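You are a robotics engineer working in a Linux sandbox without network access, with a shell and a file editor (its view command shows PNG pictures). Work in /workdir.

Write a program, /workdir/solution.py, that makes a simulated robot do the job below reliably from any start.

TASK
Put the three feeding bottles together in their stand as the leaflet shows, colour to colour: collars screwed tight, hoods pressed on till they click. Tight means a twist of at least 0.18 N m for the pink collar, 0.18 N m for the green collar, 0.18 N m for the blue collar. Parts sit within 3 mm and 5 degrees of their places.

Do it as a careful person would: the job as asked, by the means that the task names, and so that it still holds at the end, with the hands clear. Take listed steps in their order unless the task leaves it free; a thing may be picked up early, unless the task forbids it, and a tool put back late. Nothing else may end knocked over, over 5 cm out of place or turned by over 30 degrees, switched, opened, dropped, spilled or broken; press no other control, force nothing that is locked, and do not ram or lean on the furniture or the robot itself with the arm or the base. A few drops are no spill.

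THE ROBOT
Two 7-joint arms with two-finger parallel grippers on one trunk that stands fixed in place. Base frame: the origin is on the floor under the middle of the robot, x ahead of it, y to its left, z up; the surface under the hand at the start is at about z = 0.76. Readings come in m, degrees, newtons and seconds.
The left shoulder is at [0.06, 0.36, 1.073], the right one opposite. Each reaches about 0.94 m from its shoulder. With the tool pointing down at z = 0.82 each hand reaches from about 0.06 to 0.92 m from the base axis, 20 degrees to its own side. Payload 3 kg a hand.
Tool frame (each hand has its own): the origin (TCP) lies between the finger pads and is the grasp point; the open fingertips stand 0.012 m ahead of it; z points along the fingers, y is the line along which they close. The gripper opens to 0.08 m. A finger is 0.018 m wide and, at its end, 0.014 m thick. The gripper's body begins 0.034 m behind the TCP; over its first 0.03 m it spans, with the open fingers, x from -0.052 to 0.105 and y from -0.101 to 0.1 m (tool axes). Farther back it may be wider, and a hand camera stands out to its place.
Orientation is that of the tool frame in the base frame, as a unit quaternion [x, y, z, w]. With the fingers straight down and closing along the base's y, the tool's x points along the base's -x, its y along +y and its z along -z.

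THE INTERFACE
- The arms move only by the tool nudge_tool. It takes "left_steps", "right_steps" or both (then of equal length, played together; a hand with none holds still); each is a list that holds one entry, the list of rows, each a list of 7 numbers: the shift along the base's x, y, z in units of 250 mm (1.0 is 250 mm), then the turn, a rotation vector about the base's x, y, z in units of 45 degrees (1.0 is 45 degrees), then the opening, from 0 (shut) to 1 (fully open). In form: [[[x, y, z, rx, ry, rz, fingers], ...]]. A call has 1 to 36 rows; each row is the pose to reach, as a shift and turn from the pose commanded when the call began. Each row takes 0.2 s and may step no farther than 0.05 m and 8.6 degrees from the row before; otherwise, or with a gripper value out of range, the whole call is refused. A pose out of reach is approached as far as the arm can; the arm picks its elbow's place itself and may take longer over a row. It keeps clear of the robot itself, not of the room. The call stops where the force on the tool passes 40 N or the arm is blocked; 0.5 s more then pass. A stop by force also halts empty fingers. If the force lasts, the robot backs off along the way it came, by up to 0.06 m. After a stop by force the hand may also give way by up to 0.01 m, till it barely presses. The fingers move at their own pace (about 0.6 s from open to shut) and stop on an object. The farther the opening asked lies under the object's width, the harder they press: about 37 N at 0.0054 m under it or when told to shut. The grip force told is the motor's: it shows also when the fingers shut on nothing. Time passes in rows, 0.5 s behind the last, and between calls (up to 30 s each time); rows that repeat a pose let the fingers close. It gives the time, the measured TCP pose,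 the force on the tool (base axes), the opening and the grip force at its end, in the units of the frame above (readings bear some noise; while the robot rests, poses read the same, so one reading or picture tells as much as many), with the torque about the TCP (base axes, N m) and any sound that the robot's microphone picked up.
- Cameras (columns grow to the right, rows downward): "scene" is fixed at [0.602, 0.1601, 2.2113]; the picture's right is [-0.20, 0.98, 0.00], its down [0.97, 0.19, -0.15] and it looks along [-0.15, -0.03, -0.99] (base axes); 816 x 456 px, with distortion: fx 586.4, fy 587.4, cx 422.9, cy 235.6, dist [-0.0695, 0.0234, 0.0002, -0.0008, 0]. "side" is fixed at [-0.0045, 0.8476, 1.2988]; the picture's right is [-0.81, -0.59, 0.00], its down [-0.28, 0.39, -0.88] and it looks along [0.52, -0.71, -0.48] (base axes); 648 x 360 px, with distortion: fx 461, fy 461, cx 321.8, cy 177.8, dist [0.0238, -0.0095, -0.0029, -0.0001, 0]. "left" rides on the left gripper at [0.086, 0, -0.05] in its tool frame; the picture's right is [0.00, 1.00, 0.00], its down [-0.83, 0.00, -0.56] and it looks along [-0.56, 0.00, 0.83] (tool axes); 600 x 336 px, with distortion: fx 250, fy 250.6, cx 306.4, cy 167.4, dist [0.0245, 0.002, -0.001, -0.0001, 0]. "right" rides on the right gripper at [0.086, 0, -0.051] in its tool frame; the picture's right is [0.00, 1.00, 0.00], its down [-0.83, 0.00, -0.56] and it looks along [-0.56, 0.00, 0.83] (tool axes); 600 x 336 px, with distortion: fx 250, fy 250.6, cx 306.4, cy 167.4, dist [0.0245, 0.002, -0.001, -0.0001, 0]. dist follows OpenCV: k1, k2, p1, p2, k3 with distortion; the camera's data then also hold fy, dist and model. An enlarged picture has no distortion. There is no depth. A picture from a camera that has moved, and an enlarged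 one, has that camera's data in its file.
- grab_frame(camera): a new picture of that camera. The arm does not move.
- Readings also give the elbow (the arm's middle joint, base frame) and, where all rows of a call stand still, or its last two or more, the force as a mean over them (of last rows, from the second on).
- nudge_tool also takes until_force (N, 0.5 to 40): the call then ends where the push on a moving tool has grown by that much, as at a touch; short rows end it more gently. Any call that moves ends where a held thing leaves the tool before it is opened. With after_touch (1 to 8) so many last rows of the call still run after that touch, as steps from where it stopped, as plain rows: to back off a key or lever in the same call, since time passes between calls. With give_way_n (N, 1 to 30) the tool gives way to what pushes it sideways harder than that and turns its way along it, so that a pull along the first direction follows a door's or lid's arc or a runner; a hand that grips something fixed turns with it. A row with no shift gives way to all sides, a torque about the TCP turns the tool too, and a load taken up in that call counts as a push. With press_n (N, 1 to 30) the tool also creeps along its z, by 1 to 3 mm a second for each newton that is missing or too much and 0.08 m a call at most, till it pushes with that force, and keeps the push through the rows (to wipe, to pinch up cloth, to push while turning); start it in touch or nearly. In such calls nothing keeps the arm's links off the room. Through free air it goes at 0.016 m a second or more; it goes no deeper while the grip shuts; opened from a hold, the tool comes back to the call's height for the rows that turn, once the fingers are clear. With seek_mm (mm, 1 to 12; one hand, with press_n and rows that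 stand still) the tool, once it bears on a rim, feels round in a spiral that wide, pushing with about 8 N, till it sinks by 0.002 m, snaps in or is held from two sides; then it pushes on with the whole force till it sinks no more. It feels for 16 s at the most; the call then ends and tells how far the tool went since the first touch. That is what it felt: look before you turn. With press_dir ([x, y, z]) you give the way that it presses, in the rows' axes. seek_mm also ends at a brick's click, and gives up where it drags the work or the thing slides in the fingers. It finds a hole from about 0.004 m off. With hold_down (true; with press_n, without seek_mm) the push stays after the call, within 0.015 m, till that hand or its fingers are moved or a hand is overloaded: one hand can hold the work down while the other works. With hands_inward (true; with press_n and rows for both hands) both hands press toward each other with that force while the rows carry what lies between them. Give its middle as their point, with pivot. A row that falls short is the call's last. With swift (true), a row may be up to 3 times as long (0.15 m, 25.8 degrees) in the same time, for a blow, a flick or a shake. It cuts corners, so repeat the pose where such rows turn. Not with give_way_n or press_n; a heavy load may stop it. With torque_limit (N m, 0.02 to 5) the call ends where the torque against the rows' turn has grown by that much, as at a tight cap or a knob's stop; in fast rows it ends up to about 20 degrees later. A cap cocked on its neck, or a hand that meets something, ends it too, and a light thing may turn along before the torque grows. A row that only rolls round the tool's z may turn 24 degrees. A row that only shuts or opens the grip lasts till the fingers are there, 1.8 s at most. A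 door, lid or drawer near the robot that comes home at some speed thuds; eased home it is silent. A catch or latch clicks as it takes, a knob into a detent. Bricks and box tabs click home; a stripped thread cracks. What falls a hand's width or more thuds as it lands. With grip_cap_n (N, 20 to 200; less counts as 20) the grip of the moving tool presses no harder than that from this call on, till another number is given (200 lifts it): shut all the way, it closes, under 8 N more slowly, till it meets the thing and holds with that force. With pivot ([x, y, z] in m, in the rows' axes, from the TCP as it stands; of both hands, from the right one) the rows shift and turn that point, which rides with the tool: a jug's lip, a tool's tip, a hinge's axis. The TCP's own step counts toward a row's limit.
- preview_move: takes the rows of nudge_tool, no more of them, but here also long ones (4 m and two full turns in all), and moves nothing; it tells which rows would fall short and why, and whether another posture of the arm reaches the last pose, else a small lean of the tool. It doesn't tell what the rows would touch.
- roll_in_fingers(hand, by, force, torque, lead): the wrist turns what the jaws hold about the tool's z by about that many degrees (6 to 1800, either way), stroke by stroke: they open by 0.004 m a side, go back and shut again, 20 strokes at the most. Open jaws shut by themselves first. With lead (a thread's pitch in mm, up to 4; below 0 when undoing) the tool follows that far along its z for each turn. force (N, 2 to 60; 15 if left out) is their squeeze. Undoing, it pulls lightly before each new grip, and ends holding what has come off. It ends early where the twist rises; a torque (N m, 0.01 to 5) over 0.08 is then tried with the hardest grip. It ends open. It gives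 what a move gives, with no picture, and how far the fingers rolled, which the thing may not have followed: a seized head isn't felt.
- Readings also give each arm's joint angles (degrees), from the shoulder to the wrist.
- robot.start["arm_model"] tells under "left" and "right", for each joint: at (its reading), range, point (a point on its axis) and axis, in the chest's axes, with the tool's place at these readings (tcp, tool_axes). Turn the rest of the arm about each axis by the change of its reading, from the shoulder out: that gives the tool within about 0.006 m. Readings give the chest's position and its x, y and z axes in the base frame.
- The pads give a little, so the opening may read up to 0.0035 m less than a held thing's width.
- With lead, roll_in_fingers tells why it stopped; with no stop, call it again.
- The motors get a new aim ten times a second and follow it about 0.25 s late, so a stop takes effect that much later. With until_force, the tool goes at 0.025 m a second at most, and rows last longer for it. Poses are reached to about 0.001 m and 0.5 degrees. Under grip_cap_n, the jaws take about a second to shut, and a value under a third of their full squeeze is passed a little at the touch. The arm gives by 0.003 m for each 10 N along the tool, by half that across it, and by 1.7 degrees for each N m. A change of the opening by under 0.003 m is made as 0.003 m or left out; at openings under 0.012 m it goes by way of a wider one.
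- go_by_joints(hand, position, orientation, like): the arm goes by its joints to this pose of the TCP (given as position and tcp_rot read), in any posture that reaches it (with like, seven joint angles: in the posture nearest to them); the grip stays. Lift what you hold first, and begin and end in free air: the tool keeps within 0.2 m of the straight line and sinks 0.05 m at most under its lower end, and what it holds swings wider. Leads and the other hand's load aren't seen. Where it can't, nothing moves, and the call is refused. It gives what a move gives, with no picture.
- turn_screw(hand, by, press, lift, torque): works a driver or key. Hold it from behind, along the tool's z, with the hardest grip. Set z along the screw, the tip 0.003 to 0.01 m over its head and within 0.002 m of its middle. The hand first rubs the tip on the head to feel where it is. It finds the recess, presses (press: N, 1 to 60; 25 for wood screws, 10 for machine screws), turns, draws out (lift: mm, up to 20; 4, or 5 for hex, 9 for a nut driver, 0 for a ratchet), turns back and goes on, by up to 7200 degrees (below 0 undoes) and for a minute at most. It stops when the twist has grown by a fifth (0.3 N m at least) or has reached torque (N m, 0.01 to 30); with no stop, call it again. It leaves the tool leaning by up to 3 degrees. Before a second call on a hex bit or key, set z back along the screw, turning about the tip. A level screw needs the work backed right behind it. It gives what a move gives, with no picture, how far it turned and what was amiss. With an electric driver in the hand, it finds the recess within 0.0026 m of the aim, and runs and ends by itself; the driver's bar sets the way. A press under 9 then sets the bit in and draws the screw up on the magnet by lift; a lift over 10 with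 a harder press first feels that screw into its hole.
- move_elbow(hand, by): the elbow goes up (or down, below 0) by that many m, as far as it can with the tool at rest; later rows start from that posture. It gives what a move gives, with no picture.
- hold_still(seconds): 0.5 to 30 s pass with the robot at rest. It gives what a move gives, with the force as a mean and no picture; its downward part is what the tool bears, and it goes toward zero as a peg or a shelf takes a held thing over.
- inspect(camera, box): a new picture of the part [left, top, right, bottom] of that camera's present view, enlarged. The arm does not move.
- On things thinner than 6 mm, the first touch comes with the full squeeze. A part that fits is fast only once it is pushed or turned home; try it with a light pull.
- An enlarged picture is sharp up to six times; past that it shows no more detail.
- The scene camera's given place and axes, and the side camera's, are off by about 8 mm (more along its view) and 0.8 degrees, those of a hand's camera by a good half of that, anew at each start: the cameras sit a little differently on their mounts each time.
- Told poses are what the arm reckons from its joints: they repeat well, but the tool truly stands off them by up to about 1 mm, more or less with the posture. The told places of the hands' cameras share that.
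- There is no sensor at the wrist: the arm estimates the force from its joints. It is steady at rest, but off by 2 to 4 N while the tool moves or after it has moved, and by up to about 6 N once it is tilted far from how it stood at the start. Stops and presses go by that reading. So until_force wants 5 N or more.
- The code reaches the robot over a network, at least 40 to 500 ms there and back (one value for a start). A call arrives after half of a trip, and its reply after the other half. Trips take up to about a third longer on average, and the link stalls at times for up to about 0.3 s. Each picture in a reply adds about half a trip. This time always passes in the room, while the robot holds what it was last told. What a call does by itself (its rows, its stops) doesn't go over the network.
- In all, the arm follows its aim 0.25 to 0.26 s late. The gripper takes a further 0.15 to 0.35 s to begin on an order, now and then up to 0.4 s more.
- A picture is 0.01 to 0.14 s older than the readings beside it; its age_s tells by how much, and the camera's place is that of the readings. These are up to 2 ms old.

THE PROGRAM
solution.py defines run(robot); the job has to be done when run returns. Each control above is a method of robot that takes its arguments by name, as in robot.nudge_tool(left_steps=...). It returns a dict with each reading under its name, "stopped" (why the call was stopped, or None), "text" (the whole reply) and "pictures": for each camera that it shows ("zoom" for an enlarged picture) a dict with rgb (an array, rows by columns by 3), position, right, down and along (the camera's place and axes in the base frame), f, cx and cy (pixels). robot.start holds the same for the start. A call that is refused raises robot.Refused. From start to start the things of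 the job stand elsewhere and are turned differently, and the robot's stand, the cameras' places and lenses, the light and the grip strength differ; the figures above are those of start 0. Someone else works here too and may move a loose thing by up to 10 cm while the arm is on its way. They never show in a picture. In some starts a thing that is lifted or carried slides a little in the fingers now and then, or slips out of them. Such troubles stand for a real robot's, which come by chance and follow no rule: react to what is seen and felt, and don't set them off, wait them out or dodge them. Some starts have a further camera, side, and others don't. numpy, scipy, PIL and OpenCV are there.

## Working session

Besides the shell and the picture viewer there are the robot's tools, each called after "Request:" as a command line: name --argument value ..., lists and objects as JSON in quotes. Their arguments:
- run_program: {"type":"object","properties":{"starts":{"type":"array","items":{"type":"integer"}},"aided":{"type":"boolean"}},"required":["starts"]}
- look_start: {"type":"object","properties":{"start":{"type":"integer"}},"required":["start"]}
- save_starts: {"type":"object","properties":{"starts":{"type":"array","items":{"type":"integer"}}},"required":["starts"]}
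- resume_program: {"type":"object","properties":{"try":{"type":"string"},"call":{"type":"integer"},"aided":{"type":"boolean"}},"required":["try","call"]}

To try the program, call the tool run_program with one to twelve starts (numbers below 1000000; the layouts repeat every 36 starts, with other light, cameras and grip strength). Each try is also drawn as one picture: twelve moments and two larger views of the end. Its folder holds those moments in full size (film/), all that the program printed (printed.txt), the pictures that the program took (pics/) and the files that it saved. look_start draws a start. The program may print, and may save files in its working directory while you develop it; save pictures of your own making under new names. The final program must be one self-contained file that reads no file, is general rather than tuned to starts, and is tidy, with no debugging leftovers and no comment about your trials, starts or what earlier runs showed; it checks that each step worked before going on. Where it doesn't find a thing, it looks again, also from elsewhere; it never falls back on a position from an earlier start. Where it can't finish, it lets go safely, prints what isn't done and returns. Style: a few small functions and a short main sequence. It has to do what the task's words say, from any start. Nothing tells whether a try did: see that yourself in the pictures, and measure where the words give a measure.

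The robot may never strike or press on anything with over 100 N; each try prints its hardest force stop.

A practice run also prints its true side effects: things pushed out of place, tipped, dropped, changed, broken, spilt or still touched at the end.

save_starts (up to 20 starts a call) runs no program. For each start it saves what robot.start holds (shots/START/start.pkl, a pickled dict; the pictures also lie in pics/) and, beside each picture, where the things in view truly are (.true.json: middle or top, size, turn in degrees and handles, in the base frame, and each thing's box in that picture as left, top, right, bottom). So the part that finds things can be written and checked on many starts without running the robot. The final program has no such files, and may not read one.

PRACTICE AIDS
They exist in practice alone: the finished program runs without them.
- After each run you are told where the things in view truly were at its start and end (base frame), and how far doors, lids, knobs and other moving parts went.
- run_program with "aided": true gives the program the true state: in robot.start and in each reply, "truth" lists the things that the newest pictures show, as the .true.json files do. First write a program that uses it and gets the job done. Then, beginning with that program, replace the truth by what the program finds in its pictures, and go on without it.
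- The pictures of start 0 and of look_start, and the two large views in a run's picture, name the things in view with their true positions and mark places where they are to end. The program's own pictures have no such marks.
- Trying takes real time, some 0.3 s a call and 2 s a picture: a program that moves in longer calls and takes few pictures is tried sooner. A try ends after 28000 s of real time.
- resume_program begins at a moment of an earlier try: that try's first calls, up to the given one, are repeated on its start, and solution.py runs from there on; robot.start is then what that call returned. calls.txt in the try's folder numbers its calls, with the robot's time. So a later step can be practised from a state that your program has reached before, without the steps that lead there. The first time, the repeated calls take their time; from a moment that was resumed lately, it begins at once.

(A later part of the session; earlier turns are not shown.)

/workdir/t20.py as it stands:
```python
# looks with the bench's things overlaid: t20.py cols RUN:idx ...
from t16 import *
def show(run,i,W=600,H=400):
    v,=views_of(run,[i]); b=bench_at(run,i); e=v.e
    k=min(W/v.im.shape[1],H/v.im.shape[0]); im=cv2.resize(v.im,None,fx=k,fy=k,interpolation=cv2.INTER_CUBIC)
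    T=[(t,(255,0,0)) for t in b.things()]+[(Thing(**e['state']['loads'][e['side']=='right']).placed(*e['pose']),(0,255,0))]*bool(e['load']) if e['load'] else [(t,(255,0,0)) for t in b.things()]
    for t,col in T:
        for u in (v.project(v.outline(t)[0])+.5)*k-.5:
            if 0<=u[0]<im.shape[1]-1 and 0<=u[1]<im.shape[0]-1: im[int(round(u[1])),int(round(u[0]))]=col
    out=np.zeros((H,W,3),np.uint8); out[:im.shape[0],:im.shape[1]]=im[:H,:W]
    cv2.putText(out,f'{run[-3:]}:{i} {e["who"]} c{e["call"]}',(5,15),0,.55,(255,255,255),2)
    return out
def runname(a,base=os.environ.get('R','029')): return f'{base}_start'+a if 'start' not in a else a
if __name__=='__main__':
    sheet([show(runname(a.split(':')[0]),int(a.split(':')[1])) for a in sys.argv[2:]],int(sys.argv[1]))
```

```bash
cd /workdir && cat src/h_bench.py
```

```text
KINDS = ("bottle", "tube", "teat", "collar", "hood")
TINTS = {"tube": "purple", "teat": "amber"}
RESTS = {"bottle": (0, 90), "tube": (81,), "teat": (0, 114), "collar": (0, 180, 100), "hood": (0, 93, 180)}
LOOKOUTS = {"left": [(0.37, 0.5), (0.52, 0.2)], "right": [(0.38, -0.31), (0.36, -0.02), (0.52, -0.2)]}
FURTHER_LOOKOUTS = {"left": [(0.6, 0.45), (0.33, 0.25)], "right": [(0.6, 0.0), (0.62, -0.22)]}


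def suits(part, kind, colour):
    return part.kind == kind and (part.colour == colour or part.colour not in COLOURS)


def landmark_of(stack):
    """What shows best where the top of a stack is."""
    top = stack[-1]
    if top.kind == "collar":
        return Thing("nipple", "amber", np.append(top.place[:2], TABLE + HANDLING["teat"].seat), np.eye(3))
    return replace(top, kind="flange") if top.kind == "tube" else top


def seated(kind, stack):
    """The part of a kind that belongs on a stack, in its place over the ring."""
    ring = stack[0]
    return Thing(kind, TINTS.get(kind, ring.colour), np.append(ring.place[:2], TABLE + HANDLING[kind].seat), np.eye(3))


def seen_top(stack, views):
    """The landmark of a stack, upright or tipped in its ring, whichever fits best."""
    ring, landmark = stack[0], landmark_of(stack)
    landmark, views = replace(landmark, place=np.append(ring.place[:2], landmark.place[2])), [view.hiding(ring.pieces()) for view in views]
    best, = fit([landmark], views)
    for lean in (6, 12, 18, 24) if best.match < 0.55 else ():
        for yaw in np.linspace(0, 360, lean, endpoint=False):
            seen, = fit([landmark.moved(0, turn(np.radians(lean) * heading(yaw + 90)), ring.at(0.028) + 0.027 * heading(yaw))], views)
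            best = seen if seen.match > max(0.5, best.match + 0.1 * (best.lean() < 1)) else best
    return best


class Bench:
    """The arms and all that is known of the table.

    stacks holds, for each colour, the ring and the parts seen on it, built all that was put there, and leaning the bottle if it leans;
    gone holds the colours of screwed-up bottles that are no longer seen in their rings;
    busy is the job in hand, troubles counts the failures of each, and doubted maps the spots where something unknown was seen.
    """

    def __init__(self, robot):
        readings = dict(robot.start)
        self.arms = [Arm(robot, side, readings) for side in LOOKOUTS]
        for arm in self.arms:
            arm.home = self.lookout(arm, LOOKOUTS[arm.side][0])
            self.other(arm).keep_off = balls(arm, arm.home.posture[None])
        self.table, self.fixtures, self.loose, self.stacks, self.built, self.leaning = None, [], [], {}, {}, {}
        self.gone, self.doubted, self.busy, self.troubles = set(), np.zeros(GRID.shape[:2], bool), None, Counter()

    def turn_to(self, job):
        """Takes up a job, with the more freedom in the choice of poses the more often it has failed."""
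        self.busy = job
        for arm in self.arms:
            arm.whim = 0.5 * max(0, self.troubles[job] - 1)

    def stage(self, colour):
        """How many steps are done for a bottle."""
        return sum(1 + part.worked for part in self.stacks.get(colour, [])[1:])

    def rings(self):
        return [stack[0] for stack in self.stacks.values()]

    def things(self):
        plate = [replace(ring, kind="stand", colour="white") for ring in self.rings()[1:2]]
        return self.fixtures + self.loose + plate + [thing for stack in self.stacks.values() for thing in stack]

    def stacked(self):
        return [piece for stack in self.stacks.values() for part in stack[1:] for piece in part.pieces()]

    def room(self, *without):
        return Room([thing for thing in self.things() if thing not in without], self.table)

    def park(self, arm):
        if np.linalg.norm(arm.pose()[0] - arm.home.place) > 0.01:
            travel(arm, self.other(arm), self.room(), arm.home)

    def other(self, arm):
        return self.arms[arm is self.arms[0]]

    def go(self, arm, goal):
        """Takes an arm to a pose in free air, once the other arm is out of the way."""
        self.park(self.other(arm))
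        if arm.load:
            carry(arm, self.room(), goal.place)
        travel(arm, self.other(arm), self.room(), goal)

    def lookout(self, arm, spot):
        place, frame = np.append(spot, 1.17), pointing(0, -10)
        return Pose(place, frame, arm.chain.inverse(place[None], frame[None])[0][0])

    def overview(self, spots):
        """Pictures of the whole table, by arm."""
        views = {}
        for arm in self.arms:
            for spot in spots[arm.side][::-1]:
                self.go(arm, self.lookout(arm, spot))
                views.setdefault(arm, []).append(arm.look())
        return views

    def note_stand(self, rings):
        """Takes note of where the rings are; what stands in them has moved with them."""
        moved = {ring.colour: [ring] for ring in rings}
        for colour, (ring, *parts) in self.stacks.items():
            moved[colour] += [replace(part, place=part.place + moved[colour][0].place - ring.place) for part in parts]
        self.stacks = moved

    def note_furniture(self, views):
        self.note_stand(find_stand(views))
        self.table, self.fixtures = find_table(views), []
        for arm in self.arms:
            arm.walls = Room([], self.table)
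        for kind, yaws in (("leaflet", range(-30, 31, 3)), ("rack", range(0, 180, 6))):
            allowed = self.open_table() & (GRID[..., 0] < self.table[1][0] - 0.06)
            self.fixtures += find(views, resting(kind, "white", [0], yaws), allowed, height=TABLE + 0.01)[:1]

    def open_table(self):
        """Map of the table top where neither the stand nor the leaflet is."""
        taken = sum(footprint(thing, GRID.shape[:2], CORNER) for thing in self.things() if thing.kind in ("stand", "leaflet"))
        return ((GRID > self.table[0]) & (GRID < self.table[1])).all(2) & (taken == 0)

    def calibrate(self, arm, views):
        """Finds how the arm's camera sits on its mount, from looks at the rings from several sides."""
        middle, close = self.rings()[1].place, []
        facing = azimuth(middle - arm.chain.points[0])
        for side, height in ((-1, 0.22), (0, 0.1), (1, 0.22)):
            aims = np.array(list(itertools.product((75, 60, 45, 30), (0.02, 0.06, 0.1), (0, 0.03, 0.06))))
            places = [middle - back * heading(facing + side * yaw) + (height + rise) * UP for yaw, back, rise in aims]
            frames = [pointing(facing + side * yaw, -8) for yaw in aims[:, 0]]
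            for pose in ranked(arm, self.room(), places, frames, 0.08, aims @ [-0.03, 10, 15], 0.05)[:1]:
                self.go(arm, pose)
                close.append(arm.look(*self.rings()))
        rings = fit(self.rings(), views + close, reach=0.016, mount=arm.mount)
        rings = fit(rings, views + close, reach=0.004, mount=arm.mount)
        if rings[0].match < 0.85 - 0.2 * arm.whim:
            arm.mount[:] = 0
            raise Trouble("the looks at the stand do not agree")
        self.note_stand(rings)

    def missing(self):
        """How many parts of each kind and colour are not accounted for."""
        whole = Counter((kind, TINTS.get(kind, colour)) for kind in KINDS for colour in COLOURS)
        return whole - Counter((part.kind, part.colour) for part in self.things() + [arm.load for arm in self.arms if arm.load])

    def search(self, views, allowed, floor=TABLE, least=0.4):
        """Finds missing parts that rest on a floor, however they lie."""
        found = []
        for (kind, colour), count in self.missing().items():
            known = [piece for thing in self.things() if thing.colour == colour or thing.kind == "leaflet" for piece in thing.pieces()]
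            fits, rest = [], [view.hiding(known) for view in views]
            for lean in RESTS[kind]:
                if sum(part.match > 0.85 for part in fits) < count or (kind, lean) == ("collar", 180):
                    attitudes = resting(kind, colour, [lean], range(0, 360, 10) if lean % 180 else [0], floor)
                    fits += find(rest, attitudes, allowed, FLOATS if lean % 180 or floor > TABLE else SLIDES)
            if kind == "tube" and sum(part.match > 0.75 for part in fits) < count:
                fits += [swivelled(part, rest) for part in fits[:2 * count] if part.match <= 0.75]
            found += [revised(part, rest) for part in fits]
        for part in sorted(found, key=lambda part: -part.match):
            if (part.kind, part.colour) in self.missing() and part.match > least:
                if all(overlap(part, other) < 0.3 for other in self.loose if other.colour == part.colour):
                    self.loose.append(part)

    def note_parts(self, views):
        self.loose = [part for part in self.loose if part.place[2] > TABLE + 0.1]
        self.search([view.hiding(self.stacked()) for view in views], self.open_table())

    def note_fallen(self, stack, views):
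        """Tells whether the next part has fallen on a stack; if right into its place, it counts as put on."""
        home = seated(KINDS[len(stack) - 1], stack)
        model = replace(home, kind="flange") if home.kind == "tube" else home
        part, = fit([replace(model, place=home.place + 0.005 * UP)], views, FLOATS, 0.015)
        off, on_top = np.abs(part.middle() - model.middle()), part.match > 0.55 and part.middle()[2] > model.middle()[2] - 0.003
        sits = (off < (0.007, 0.007, 0.02)).all() and part.lean() < 20 if home.kind == "collar" else (off < 0.003).all() and part.lean() < 8
        if on_top and part.match > 0.65 and sits and home.kind != "hood":
            stack.append(replace(home, place=home.place + off[2] * (home.kind == "collar") * UP))
        elif on_top:
            self.loose.append(replace(part, kind=home.kind))
        return on_top

    def note_stack(self, colour, views):
        """Strikes off the parts that are not seen on a stack, and notes if its bottle leans or, once screwed up, is gone."""
        stack = self.stacks[colour]
        stack += [replace(part, place=np.append(stack[0].place[:2], part.place[2])) for part in self.built.get(colour, [])[len(stack):]]
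        self.built[colour] = list(stack)
        while stack[1:] and (top := seen_top(stack, views)).match < 0.3:
            if stack[-1].kind in ("tube", "collar") and self.note_fallen(stack, views):
                return
            if any(part.worked for part in stack):
                return self.gone.add(colour)
            stack.pop()
        if stack[1:] and np.linalg.norm((top.middle() - stack[0].place) * LEVEL) > 0.007:
            foot = np.append(stack[0].place[:2], landmark_of(stack).place[2])
            self.leaning[colour] = seated("bottle", stack).moved(top.place - foot, top.frame, foot)

    def note_perched(self, views):
        """Finds parts that have fallen on the stand or a stack."""
        for colour, stack in self.stacks.items():
            if not stack[1:] and ("bottle", colour) in self.missing():
                stack.append(seated("bottle", stack))
                self.note_stack(colour, views)
            elif 1 < len(stack) < 6 and (KINDS[len(stack) - 1], TINTS.get(KINDS[len(stack) - 1], colour)) in self.missing():
                self.note_fallen(stack, views)
        near = np.linalg.norm(GRID - self.rings()[1].place[:2], axis=2) < 0.16
        for floor, allowed in ((0.012, near | self.open_table()), (0.032, near), (0.127, near)):
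            self.search(views, allowed, TABLE + floor, 0.5)

    def survey(self):
        """Finds all things anew; where some are missing, it looks from more places."""
        views = self.overview(LOOKOUTS)
        self.note_furniture(sum(views.values(), []))
        for arm in self.arms[::-1]:
            if not arm.mount.any():
                self.calibrate(arm, views[arm])
        views, self.loose, self.leaning, self.gone = sum(views.values(), []), [], {}, set()
        self.note_furniture(views)
        for colour in COLOURS:
            self.note_stack(colour, views)
        self.note_parts(views)
        if self.missing() or self.arms[0].whim:
            views += sum(self.overview(FURTHER_LOOKOUTS).values(), [])
            self.note_parts(views)
        if self.missing():
            self.note_perched(views)

    def confirm(self, arm):
        """A wide look from where the arm is, to see that no part lies near it where none is known; a spot is doubted only once."""
        view = arm.look()
        rest = view.hiding([piece for thing in self.things() for piece in thing.pieces()])
        near = cv2.erode(np.uint8(self.open_table()), np.ones((11, 11))) * (np.linalg.norm(GRID - arm.pose()[0][:2], axis=2) < 0.22)
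        maps = [overhead([rest], colour, TABLE) for colour in (*COLOURS, "purple", "amber")]
        visible = sample(rest.clear, rest.project(np.dstack([GRID, np.full(GRID.shape[:2], TABLE)])))
        maps[-1] -= 1.3 * cv2.blur(maps[-1], (25, 25)) / (cv2.blur(visible, (25, 25)) + 0.05)
        strange = np.any([cv2.blur(np.float32(near * seen), (5, 5)) > 0.3 for seen in maps], 0) & ~self.doubted
        if strange.any():
            self.doubted |= cv2.dilate(np.uint8(strange), np.ones((9, 9))) > 0
            raise Trouble("something on the table has moved")
        return view
```

```bash
cd /workdir && R=043 python3 t20.py 3 125:39 125:40 125:41 125:42 125:43 125:46 2>&1 | tail -3
```

```text
(no output)
```

View /workdir/v/a.png

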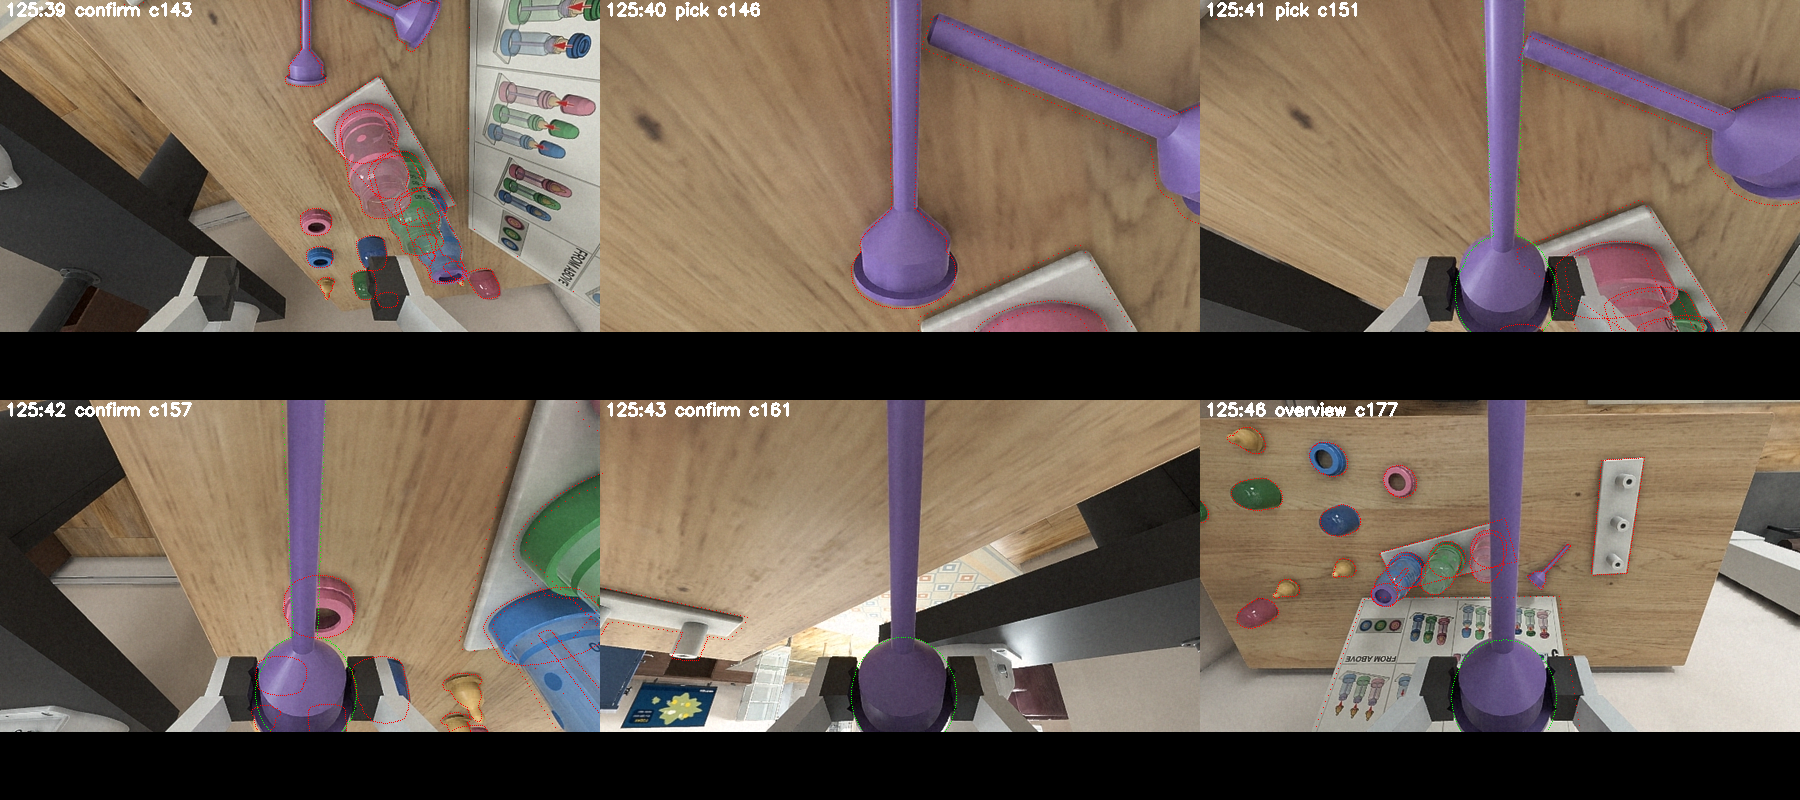

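```bash
cd /workdir && cat src/c_view.py src/d_find.py
```

```text
TABLE_MIDDLE = np.dstack([*np.mgrid[0.36:0.6:0.004, -0.35:0.6:0.004], np.full((60, 238), TABLE)])


def chroma(rgb):
    logs = np.log(cv2.GaussianBlur(rgb.astype(np.float32), (0, 0), 0.9) + 6)
    return logs[..., [0, 2]] - logs[..., 1:2]


def wood_chroma(rgb, pixels):
    """Colour of the table top, the commonest among the pixels that are not overexposed; all other colours are judged against it."""
    values = sample(np.dstack([chroma(rgb), np.float32(rgb.max(2))]), pixels, (np.nan,) * 3).reshape(-1, 3)
    values = values[values[:, 2] <= max(246, np.nanpercentile(values[:, 2], 20)), :2]
    wood = values[KDTree(values).query_ball_point(values[::20], 0.04, return_length=True).argmax() * 20]
    for _ in range(3):
        wood = values[np.linalg.norm(values - wood, axis=1) < 0.04].mean(0)
    return wood


def tints(rgb, wood):
    """For each colour a picture that is about 1 or more where it shows and 0 elsewhere."""
    red, blue = np.moveaxis(chroma(rgb) - wood, -1, 0)
    warm, pale = 0.86 * red + 0.5 * blue, 0.86 * blue - 0.5 * red
    wedges = {"pink": (warm - 0.04, 1.5 * (0.48 - pale), 3 * pale + 0.1),
              "green": (-warm - 0.05, 1.5 * (0.5 - pale), 3 * pale + 0.15),
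              "blue": (pale - 0.29, 2.5 * (0.17 - warm), 2 * warm + 1.1),
              "purple": (warm - 0.08, 1.5 * (pale - 0.33)),
              "amber": (-1.4 * pale - 0.04, warm + 0.45),
              "white": (1.1 * pale - 0.04, 2 * (0.5 - pale), 0.4 - 2 * np.abs(warm)),
              "wood": (0.4 - 2.5 * np.hypot(warm, pale),)}
    return {name: np.maximum(0, np.minimum.reduce(wedge)) / np.float32(0.2) for name, wedge in wedges.items()}


def sample(image, pixels, outside=0.0):
    return cv2.remap(image, np.float32(pixels), None, cv2.INTER_LINEAR, borderMode=cv2.BORDER_CONSTANT, borderValue=outside)


def paint(image, corners, value):
    cv2.fillConvexPoly(image, cv2.convexHull(np.int32(np.clip(corners, -8000, 8000) * 8)), value, shift=3)


class View:
    """A picture of a hand's camera; mount is that camera's error (shift and turn along its own axes)."""

    def __init__(self, picture, wood, mount):
        self.told = np.array(picture["position"]), np.array([picture[k] for k in ("right", "down", "along")]).T
        self.f, self.centre = picture["f"], np.array([picture["cx"], picture["cy"]])
        self.remount(mount)
        self.wood = wood_chroma(picture["rgb"], self.project(TABLE_MIDDLE)) if wood is None else wood
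        self.hues = np.float32(picture["rgb"] - 0.75 * picture["rgb"].mean(2, keepdims=True))
        self.tints = tints(picture["rgb"], self.wood)
        self.clear = np.ones(picture["rgb"].shape[:2], np.float32)

    def remount(self, mount):
        eye, axes = self.told
        self.eye, self.axes = eye + axes @ mount[:3], axes @ turn(mount[3:])

    def project(self, points):
        local = (points - self.eye) @ self.axes
        return self.centre + self.f * local[..., :2] / np.maximum(local[..., 2:], 0.01)

    def hiding(self, pieces):
        """The view with all that these pieces cover marked as unseen."""
        view, clear = copy.copy(self), np.ones_like(self.clear)
        for piece in pieces:
            paint(clear, self.project(piece), 0)
        view.clear = self.clear * cv2.erode(clear, np.ones((9, 9)))
        return view

    def within(self, place, frame):
        """The whole view, in a frame at this pose."""
        view = copy.copy(self)
        view.eye, view.axes, view.clear = (self.eye - place) @ frame, frame.T @ self.axes, np.ones_like(self.clear)
        return view

    def outline(self, thing):
        """Points on the thing's outline (base frame) and the outward normals there (in the picture)."""
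        points, normals, hulls = [], [], []
        for piece in thing.pieces():
            hull = cv2.convexHull(np.float32(self.project(piece)), returnPoints=False).ravel()
            corners = piece[np.append(hull, hull[0])]
            sides = np.diff(self.project(corners), axis=0)
            lengths = np.linalg.norm(sides, axis=1) + 1e-9
            outward = sides[:, ::-1] * [1, -1] / lengths[:, None]
            stops = np.arange(0, lengths.sum(), max(2.0, lengths.sum() / 150))
            side, part = np.divmod(np.interp(stops, np.append(0, lengths.cumsum()), np.arange(len(corners))) * 0.999999, 1)
            side = side.astype(int)
            points.append(corners[side] + part[:, None] * (corners[side + 1] - corners[side]))
            normals.append(outward[side])
            hulls.append((outward, (outward * self.project(corners[1:])).sum(1)))
        points, normals = np.vstack(points), np.vstack(normals)
        beside = self.project(points) + 0.2 * normals
        free = np.all([(beside @ outward.T > bounds).any(1) for outward, bounds in hulls], 0)
        return points[free], normals[free]

    def edges(self, thing, reach):
        """For the outline's points in view: the pixels to the edge that shows (nan if none), and how a shift changes that."""
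        points, normals = self.outline(thing)
        pixels, normals = self.project(points)[:, None], normals[:, None]
        steps = np.arange(-reach - 3, reach + 2.1, 0.5)[:, None]
        tint = sample(self.tints[thing.colour], pixels + steps * normals, np.nan)
        drop = np.nan_to_num(tint[:, :-6] - tint[:, 6:])
        best = np.nan_to_num(np.minimum(drop, 1.5) - tint[:, 6:] - 0.4 * (steps[3:-3, 0] / reach) ** 2, nan=-9).argmax(1)
        across = steps[3 + best, None] + np.arange(-2.5, 4.1, 0.5)[:, None]
        colours = sample(self.hues, pixels + across * normals)
        colours = colours - colours[:, -2:].mean(1, keepdims=True)
        inner = colours[:, :2].mean(1, keepdims=True)
        cover = np.clip((colours * inner).sum(2) / ((inner ** 2).sum(2) + 1), 0, 1)
        gaps = np.where(drop[np.arange(len(best)), best] > 0.25, across[:, 0, 0] - 0.25 + 0.5 * cover.sum(1), np.nan)
        local = (points - self.eye) @ self.axes
        pulls = np.c_[normals[:, 0], -(normals[:, 0] * local[:, :2]).sum(1) / local[:, 2]] * self.f / local[:, 2:] @ self.axes.T
        seen = sample(self.clear, pixels + [[-3], [3]] * normals).min(1) > 0.99
        return points[seen], gaps[seen], pulls[seen]


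SLIDES = (0.01, 0.01, 0, 0, 0, 0.1)
FLOATS = (0.01, 0.01, 0.005, 0.1, 0.1, 0.1)
SWINGS = (0.005, 0.001, 0.005, 0, 0.1, 0)
SHIFTS = (0.005, 0.001, 0.005, 0, 0, 0)
SINKS = (0, 0.001, 0.005, 0, 0, 0)
MOUNT = (0.004, 0.004, 0.008, 0.008, 0.008, 0.008)


def fit(things, views, freedom=SLIDES, reach=0.008, mount=None):
    """Moves things as one body till their outlines lie on the edges seen; given a camera's mount, refines that as well."""
    spread = np.append(freedom, np.zeros(6) if mount is None else MOUNT)
    for span in np.geomspace(reach, 0.0015, 5):
        pivot, rows, misses, scales = things[0].middle(), [], [], []
        for view, thing in itertools.product(views, things):
            detail = view.f / np.linalg.norm(thing.middle() - view.eye)
            points, gaps, pulls = view.edges(thing, max(2, round(span * detail)))
            rows.append(np.c_[pulls, np.cross(points - pivot, pulls), -pulls @ view.axes, -np.cross(points - view.eye, pulls) @ view.axes])
            misses.append(gaps)
            scales.append(np.full(len(gaps), max(0.7, span * detail / 4)))
        rows, misses, scales = np.vstack(rows) * spread, np.nan_to_num(np.concatenate(misses), nan=1e3), np.concatenate(scales)
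        step, known = np.zeros(12), np.append(np.zeros(6), np.zeros(6) if mount is None else mount / MOUNT)
        for width in (8, 6, 4, 3, 3):
            weights = np.maximum(0, 1 - ((misses - rows @ step) / (width * scales)) ** 2) ** 2 / (3 * scales) ** 2
            step = np.linalg.solve(rows.T * weights @ rows + np.eye(12), rows.T @ (weights * misses) - known)
        left, step = misses - rows @ step, step * spread
        things = [thing.moved(step[:3], turn(step[3:6]), pivot) for thing in things]
        if mount is not None:
            mount += step[6:]
            for view in views:
                view.remount(mount)
    match = (np.abs(left) < 2 * scales).sum() / max(len(left), 30)
    return [replace(thing, match=match) for thing in things]
CELL = 0.004
CORNER = np.array([0.05, -0.7])
GRID = CORNER + CELL * np.moveaxis(np.mgrid[:270, :390], 0, -1)


def overhead(views, colour, z):
    """Map of how surely the views show a colour at height z."""
    total, count = 0, 0.3
    for view in views:
        pixels = view.project(np.dstack([GRID, np.full(GRID.shape[:2], z)]))
        total = total + sample(np.minimum(view.tints[colour], 1) * view.clear, pixels)
        count = count + sample(view.clear, pixels)
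    return total / count


def footprint(thing, shape, corner):
    mask = np.zeros(shape, np.float32)
    for piece in thing.pieces():
        paint(mask, (piece[:, 1::-1] - corner[::-1]) / CELL, 1)
    return mask


def likeness(seen, thing):
    """Map of how well the thing's footprint, shifted there from the origin, fits a colour map."""
    half = int(np.abs(np.vstack(thing.pieces())[:, :2]).max() / CELL) + 6
    inside = footprint(thing, (2 * half + 1,) * 2, np.full(2, -half * CELL))
    around = cv2.dilate(inside, np.ones((9, 9))) - cv2.dilate(inside, np.ones((3, 3)))
    return cv2.filter2D(seen, -1, inside / inside.sum() - 0.6 * around / around.sum(), borderType=cv2.BORDER_CONSTANT)


def find_stand(views):
    """The three rings, in a row on their white plate."""
    maps = {colour: likeness(overhead(views, colour, TABLE + 0.025), Thing("ring", colour, np.zeros(3), np.eye(3))) for colour in COLOURS}
    white, guesses = overhead(views, "white", TABLE + 0.01), []
    for yaw in range(0, 180, 4):
        frame, offsets = turn(np.radians(yaw) * UP), np.outer((-1, 0, 1), 0.086 * heading(yaw))
        plate = likeness(white, Thing("stand", "white", np.zeros(3), frame))
        for order in itertools.permutations(COLOURS):
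            score = plate + 2 * np.minimum.reduce([np.roll(maps[c], -np.int32(np.round(o[:2] / CELL)), (0, 1)) for c, o in zip(order, offsets)])
            middle = np.append(GRID.reshape(-1, 2)[score.argmax()], TABLE)
            guesses.append((score.max(), [Thing("ring", c, middle + o, frame) for c, o in zip(order, offsets)]))
    guesses.sort(key=lambda guess: -guess[0])
    found = []
    while guesses and len(found) < 3:
        found.append(fit(guesses[0][1], views, reach=0.015))
        guesses = [guess for guess in guesses if np.linalg.norm(guess[1][1].place - guesses[0][1][1].place) > 0.03]
    return max(found, key=lambda rings: rings[0].match)


def find_table(views):
    """Lowest and highest corner of the table top, which stands in a corner of the room."""
    wood = overhead(views, "wood", TABLE) > 0.4
    back = np.flatnonzero(wood.sum(1) * CELL > 0.25).max()
    right = np.flatnonzero(wood[back - 80:back].mean(0) > 0.4).min()
    x, y = GRID[back, right]
    return np.array([x - 0.55, y]), np.array([x, y + 1.1])


def resting(kind, colour, leans, yaws, floor=TABLE):
    """The thing with its middle over the origin and lying on a floor, in each of these attitudes (degrees)."""
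    things = [Thing(kind, colour, np.zeros(3), Rotation.from_euler("ZY", angles, degrees=True).as_matrix())
              for angles in itertools.product(yaws, leans)]
    return [replace(t, place=np.append(-t.middle()[:2], floor - t.bottom())) for t in things]


def find(views, attitudes, allowed, freedom=SLIDES, tries=6, height=None):
    """Fits of a thing at the likeliest allowed places, either way round; the best first."""
    seen = overhead(views, attitudes[0].colour, height or attitudes[0].middle()[2])
    scores = np.array([likeness(seen, attitude) for attitude in attitudes])
    peaks, found = scores.max(0) * allowed, []
    for _ in range(tries):
        if peaks.max() > 0.12:
            row, column = np.unravel_index(peaks.argmax(), peaks.shape)
            best = scores[:, row, column].argmax()
            for k in {best, (best + len(attitudes) // 2) % len(attitudes)} if attitudes[0].colour in COLOURS else {best}:
                found += fit([replace(attitudes[k], place=attitudes[k].place + np.append(GRID[row, column], 0))], views, freedom, 0.014)
            cv2.circle(peaks, (int(column), int(row)), 8, 0, -1)
    return sorted(found, key=lambda thing: -thing.match)


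def judged(part, views):
    """The part, with its match lowered if it sinks into the table, or if the table shows in a collar's ledge or a hood's core."""
    part = replace(part, match=part.match - 20 * max(0, TABLE - 0.005 - part.bottom()))
    if part.kind not in ("collar", "hood"):
        return part
    points = np.array(replace(part, kind="ledge" if part.kind == "collar" else "core").pieces())
    bare, seen = np.sum([[sample(image, view.project(points)).sum() for image in (view.clear * (view.tints[part.colour] < 0.3), view.clear)]
                         for view in views], 0)
    return replace(part, match=part.match - min(0.3, 2 * bare / (seen + 1)))


def revised(part, views):
    """The part as judged, and propped up if it fits far better so."""
    part = judged(part, views)
    if abs(part.frame[2, 2]) > 0.9999 and 0.3 < part.match < 0.85:
        propped = judged(*fit([part], views, FLOATS), views)
        tipped = abs(propped.lean() - part.lean()) > (8 if part.kind == "bottle" else 5)
        if tipped and propped.match > max(0.8, part.match + 0.12) and propped.bottom() > TABLE - 0.003:
            return replace(propped, match=propped.match - 0.1)
    return part


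def swivelled(tube, views):
    """The best fit of a tube with its head where it is and its stem, which may be hidden, in any direction."""
    guesses = [tube.moved(0, turn(np.radians(yaw) * UP), tube.at(0.09)) for yaw in range(0, 360, 30)]
    return max((fit([guess], views, FLOATS, 0.014)[0] for guess in guesses), key=lambda seen: seen.match)


def overlap(one, other):
    """The share of the smaller of two things' footprints that lies in the larger."""
    masks = [footprint(thing, GRID.shape[:2], CORNER) for thing in (one, other)]
    return (masks[0] * masks[1]).sum() / max(1, min(mask.sum() for mask in masks))
```

```bash
cd /workdir && grep -n "^ *151 " runs/043_start125/trace.txt | cut -c1-150; tail -30 runs/043_start125/trace.txt | sed 's/, /,/g; s/  */ /g' | cut -c1-170; cat t16.py replay.py | head -70
```

```text
319: 151  251.7 look 41 left pick
320: 151  251.7    fit check_load tube moved [-0.2, -0.5, 1.4] turned 0.0 match 0.67 [0.0464, -0.0005, 0.0042]
321: 151  251.7    fit check_load tube moved [21.2, -2.2, -14.7] turned 29.4 match 0.41 [0.0421, -0.0022, 0.027]
322: 151  251.7    fit check_load tube moved [13.8, -1.5, -17.3] turned 27.3 match 0.59 [0.0448, -0.0015, 0.0176]
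323: 151  251.7    fit check_load tube moved [6.3, -1.2, -10.4] turned 15.2 match 0.64 [0.0453, -0.0012, 0.0154]
324: 151  251.7    fit check_load tube moved [2.4, -0.8, -4.1] turned 5.7 match 0.70 [0.0467, -0.0008, 0.0107]
325: 151  251.7    fit check_load tube moved [1.5, -0.6, 5.2] turned 6.7 match 0.66 [0.0481, -0.0006, 0.008]
326: 151  251.7    fit check_load tube moved [2.9, -0.6, 16.4] turned 20.7 match 0.67 [0.0487, -0.0006, 0.007]
327: 151  251.7    fit check_load tube moved [-10.1, -0.2, 4.5] turned 0.5 match 0.44 [0.0317, -0.0002, -0.0164]
328: 151  251.7    fit check_load tube moved [-2.2, -1.8, -0.4] turned 0.9 match 0.76 [0.0327, -0.0018, -0.0314]
329: 151  251.7    fit check_load tube moved [0.1, -1.7, 2.0] turned 5.6 match 0.72 [0.0259, -0.0017, -0.037]
330: 151  251.7    fit check_load tube moved [10.6, -2.1, -12.2] turned 8.3 match 0.24 [0.0326, -0.0021, 0.0365]
331: 151  251.7    fit check_load tube moved [12.4, -1.6, -23.1] turned 25.7 match 0.58 [0.0444, -0.0016, 0.0188]
332: 151  251.7    fit check_load tube moved [5.2, -1.3, -17.0] turned 14.8 match 0.65 [0.0452, -0.0013, 0.0157]
333: 151  251.7    fit check_load tube moved [0.8, -1.0, -9.1] turned 3.6 match 0.68 [0.0461, -0.001, 0.0126]
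334: 151  251.7    fit check_load tube moved [0.2, -0.6, -1.4] turned 7.0 match 0.67 [0.0479, -0.0006, 0.0083]
335: 151  251.7    fit check_load tube moved [1.8, -0.6, 9.6] turned 20.9 match 0.66 [0.0486, -0.0006, 0.0071]
336: 151  251.7    fit check_load tube moved [-2.4, -2.5, -0.5] turned 6.8 match 0.50 [0.0404, -0.0025, -0.0145]
337: 151  251.7    fit check_load tube moved [-1.6, -1.8, -4.7] turned 4.5 match 0.74 [0.0345, -0.0018, -0.0287]
338: 151  251.7    fit check_load tube moved [0.4, -1.7, -4.0] turned 7.5 match 0.69 [0.0272, -0.0017, -0.036]
339: 151  251.7 == lay_down left
 753 1319.6 fit revised pink collar moved [0.9,-0.9,0.5] turned 13.7 match 0.73 [0.7444,-0.3362,0.7702]
 753 1319.6 fit revised pink collar moved [0.9,-0.8,0.5] turned 13.8 match 0.73 [0.7445,-0.3362,0.7701]
 753 1319.6 fit revised pink collar moved [1.1,-0.9,0.3] turned 14.4 match 0.73 [0.7447,-0.3362,0.7699]
 753 1319.6 fit revised pink collar moved [1.5,-1.6,-5.1] turned 3.2 match 0.99 [0.4762,0.0142,0.7646]
 753 1319.6 fit revised pink collar moved [-4.4,5.4,0.5] turned 15.3 match 0.74 [0.7446,-0.3362,0.7701]
 753 1319.6 fit revised green collar moved [-0.2,-0.1,-0.1] turned 4.0 match 0.75 [0.4962,-0.2383,0.7695]
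 753 1319.6 fit revised green collar moved [0.4,-1.1,-2.1] turned 2.4 match 0.98 [0.5216,-0.3876,0.7675]
 753 1319.6 fit revised green collar moved [0.7,-1.6,-6.0] turned 6.6 match 0.79 [0.4964,-0.2377,0.7636]
 753 1319.6 fit revised green collar moved [-0.2,8.0,-6.2] turned 2.0 match 0.79 [0.4964,-0.238,0.7635]
 753 1319.6 fit revised blue collar moved [-0.7,2.1,5.5] turned 17.8 match 0.73 [0.5439,-0.102,0.7752]
 753 1319.6 fit revised blue collar moved [-0.8,2.8,5.5] turned 16.9 match 0.72 [0.5438,-0.1019,0.7752]
 753 1319.6 fit revised blue collar moved [-0.8,-0.3,5.7] turned 18.3 match 0.73 [0.5438,-0.1019,0.7753]
 753 1319.6 fit revised blue collar moved [0.6,-1.7,-4.2] turned 1.5 match 1.00 [0.4384,-0.1026,0.7654]
 753 1319.6 fit revised blue collar moved [0.3,-0.4,-1.4] turned 6.8 match 0.78 [0.5442,-0.1031,0.7682]
 753 1319.6 fit revised blue collar moved [0.5,-0.8,-1.5] turned 5.5 match 0.76 [0.5441,-0.1031,0.7682]
 753 1319.6 fit revised pink hood moved [-1.5,-3.2,-2.4] turned 12.3 match 0.64 [0.4749,0.0113,0.7823]
 753 1319.6 fit revised green hood moved [-2.7,5.6,4.6] turned 13.6 match 0.68 [0.519,-0.3838,0.7894]
 753 1319.6 fit revised blue hood moved [0.7,-0.5,0.1] turned 3.4 match 0.96 [0.544,-0.1041,0.7849]
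 753 1319.6 fit revised blue hood moved [-0.5,-1.9,-0.7] turned 7.9 match 0.73 [0.4381,-0.1047,0.7841]
 753 1319.6 fit revised blue hood moved [-0.4,-1.8,-0.7] turned 7.8 match 0.73 [0.4382,-0.1047,0.7841]
 753 1319.6 == lay_down left
 753 1319.6 !! there is no room to put the tube down
 754 1326.7 r park [0.3803,-0.3101,1.17] F [-0.7,0.1,-1.3] Tz -0.04 w 0.08 q [8,-36,0,136,1,90,8]
 754 1326.7 == lay_down left
 754 1326.7 !! there is no room to put the tube down
 755 1343.7 l touch [0.3703,0.4995,0.7749] F [0.7,0.4,-1.6] Tz 0.02 w 0.0358 q [-21,13,-3,159,-12,17,-13]
 756 1345.2 l jaws [0.3703,0.4996,0.7748] F [0.9,0.3,-1.6] Tz 0.02 w 0.0796 q [-21,13,-3,159,-12,17,-13]
 757 1346.4 l back_off [0.3773,0.4996,0.8143] F [1.1,0.4,-0.5] Tz 0.06 w 0.0796 heard: thud,thud q [-22,5,-2,159,-9,25,-15]
 758 1348.2 l rise [0.3768,0.4995,0.9151] F [1.2,0.6,-1.9] Tz 0.11 w 0.0796 q [-21,-14,-2,159,-6,44,-18]
 759 1350.0 l park [0.3702,0.4998,1.1701] F [0.9,1.6,-1.7] Tz 0.08 w 0.0796 q [-22,-34,0,135,-4,88,-21]
# surveys of a run: match of stack landmarks (present) and of absent ones; note_parts
from replay import *
import replay
def views_of(run, idx):
    d='runs/'+run; L=pickle.load(open(d+'/log.pkl','rb')); fs=sorted(glob.glob(d+'/pics/*zoom.png'), key=lambda f:int(os.path.basename(f).split('_')[0])); V=[]
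    for i in idx:
        e=L['log'][i]; k=e['side']=='right'; c=pic.load(fs[i]); p,R=e['pose']
        v=View(c,e['state']['woods'][k],L['mounts'][k]).hiding([x@R.T+p for x in hand_shape(e['width'])[:2]+(Thing(**e['load']).pieces() if e['load'] else [])]); v.im=c['rgb']; v.e=e; V.append(v)
    return V
def surveys(run):
    L=pickle.load(open('runs/'+run+'/log.pkl','rb')); o=[i for i,e in enumerate(L['log']) if e['who']=='overview']
    return [o[k:k+5] for k in range(0,len(o),5)]
if __name__=='__main__':
  run=sys.argv[1]
  for k in map(int,sys.argv[2:]):
    idx=surveys(run)[k]; V=views_of(run,idx); b=bench_at(run,idx[-1]+(k==0)*7); t0=time.time()
    for a in b.arms: a.load=None
    b.note_furniture(V); print('survey',k,idx[0],[r.place[:2].round(4).tolist() for r in b.rings()], round(b.rings()[0].match,2))
    for c,st in b.stacks.items():
        print(' ',c,len(st)-1,'top %.2f'%fit([landmark_of(st)],V)[0].match, end='; ')
        while st[1:] and fit([landmark_of(st)],V)[0].match<.2: st.pop()
        if len(st)<6:
            kind=KINDS[len(st)-1]; nxt=Thing(kind,{"tube": "purple", "teat": "amber"}.get(kind, c),np.append(st[0].place[:2],TABLE+HANDLING[kind].seat),np.eye(3))
            print('absent',kind,'%.2f'%fit([landmark_of(st+[nxt])],V)[0].match,'perched %.2f'%fit([replace(nxt,kind='flange' if kind=='tube' else kind,place=nxt.place+.005*UP)],V,FLOATS,.015)[0].match)
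    b.note_parts(V); b.note_perched(V)
    print('  ',[(str(p),p.middle().round(3).tolist(),round(p.lean()),round(p.match,2)) for p in b.loose], dict(b.missing()), [b.stage(c) for c in COLOURS], round(time.time()-t0,1))
from lib import *
import pic, truth, pickle, glob, time, sys, os, re
from PIL import Image
def overlay(view, things, scale=1):
    im = cv2.resize(view.im, None, fx=scale, fy=scale, interpolation=cv2.INTER_CUBIC)
    for t in things:
        p, n = view.outline(t)
        for u in (view.project(p)+.5)*scale-.5:
            if 0<=u[0]<im.shape[1]-1 and 0<=u[1]<im.shape[0]-1: im[int(round(u[1])), int(round(u[0]))] = (255,0,0)
    return im
def load(d, mounts=None, upto=None):
    d = 'runs/'+d; L = pickle.load(open(d+'/log.pkl','rb')); V=[]; wood={}
    for f,e in zip(sorted(glob.glob(d+'/pics/*zoom.png'), key=lambda f:int(os.path.basename(f).split('_')[0])), L['log'][:upto]):
        c = pic.load(f); h=e['side']; p,R=e['pose']; wood.setdefault(h, wood_chroma(c['rgb']))
        v = View(c, wood[h], np.zeros(6) if mounts is None else L['mounts'][h=='right'])
        v=v.hiding([x@R.T+p for x in hand_shape(e['width'])[:2]+(Thing(**e['load']).pieces() if e['load'] else [])])
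        v.h=h; v.im=c['rgb']; v.e=e; v.name=os.path.basename(f)[:-9]; V.append(v)
    return V, L
def sheet(ims, cols, out='v/a.png'):
    ims = list(ims); ims += [np.zeros_like(ims[0])]*(-len(ims)%cols)
    Image.fromarray(np.vstack([np.hstack(ims[k:k+cols]) for k in range(0,len(ims),cols)])).save(out)
def true_things(s, T=None):
    out=[]
    for t in (T or truth.things(s%36)):
        n=t['name']; c=np.array(t['centre'])
        if n=='vent tube' or n=='bottle stand' or 'leaflet' in n: continue
        kind=n.split()[-1]; col='amber' if kind=='teat' else n.split()[0]
        out.append(Thing(kind,col,np.array([c[0],c[1],TABLE]),np.eye(3)))
    return out
def crop(v, t, half=40, scale=4, tint=False, reach=3):
    c=np.int32(v.project(t.middle())); pad=200
    src = v.im if not tint else np.repeat(np.uint8(np.clip(v.tints[t.colour]*100,0,255))[...,None],3,2)
    im=cv2.copyMakeBorder(src,pad,pad,pad,pad,cv2.BORDER_CONSTANT)
    c=np.clip(c,-pad+half,np.array(v.rgb.shape[1::-1])+pad-half-1)
    im=cv2.resize(im[c[1]+pad-half:c[1]+pad+half,c[0]+pad-half:c[0]+pad+half],None,fx=scale,fy=scale,interpolation=cv2.INTER_CUBIC)
    p,n=v.outline(t)
    def dot(u,col):
        u=(u-c+half+.5)*scale-.5
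        if 0<=u[0]<im.shape[1]-1 and 0<=u[1]<im.shape[0]-1: im[int(u[1]):int(u[1])+2,int(u[0]):int(u[0])+2]=col
    for u in v.project(p): dot(u,(255,0,0))
    pts,gaps,_=v.edges(t,reach)
    for q,g in zip(pts,gaps):
        k=np.argmin(np.linalg.norm(p-q,axis=1))
        if np.isfinite(g): dot(v.project(q)+g*n[k],(255,255,0))
```

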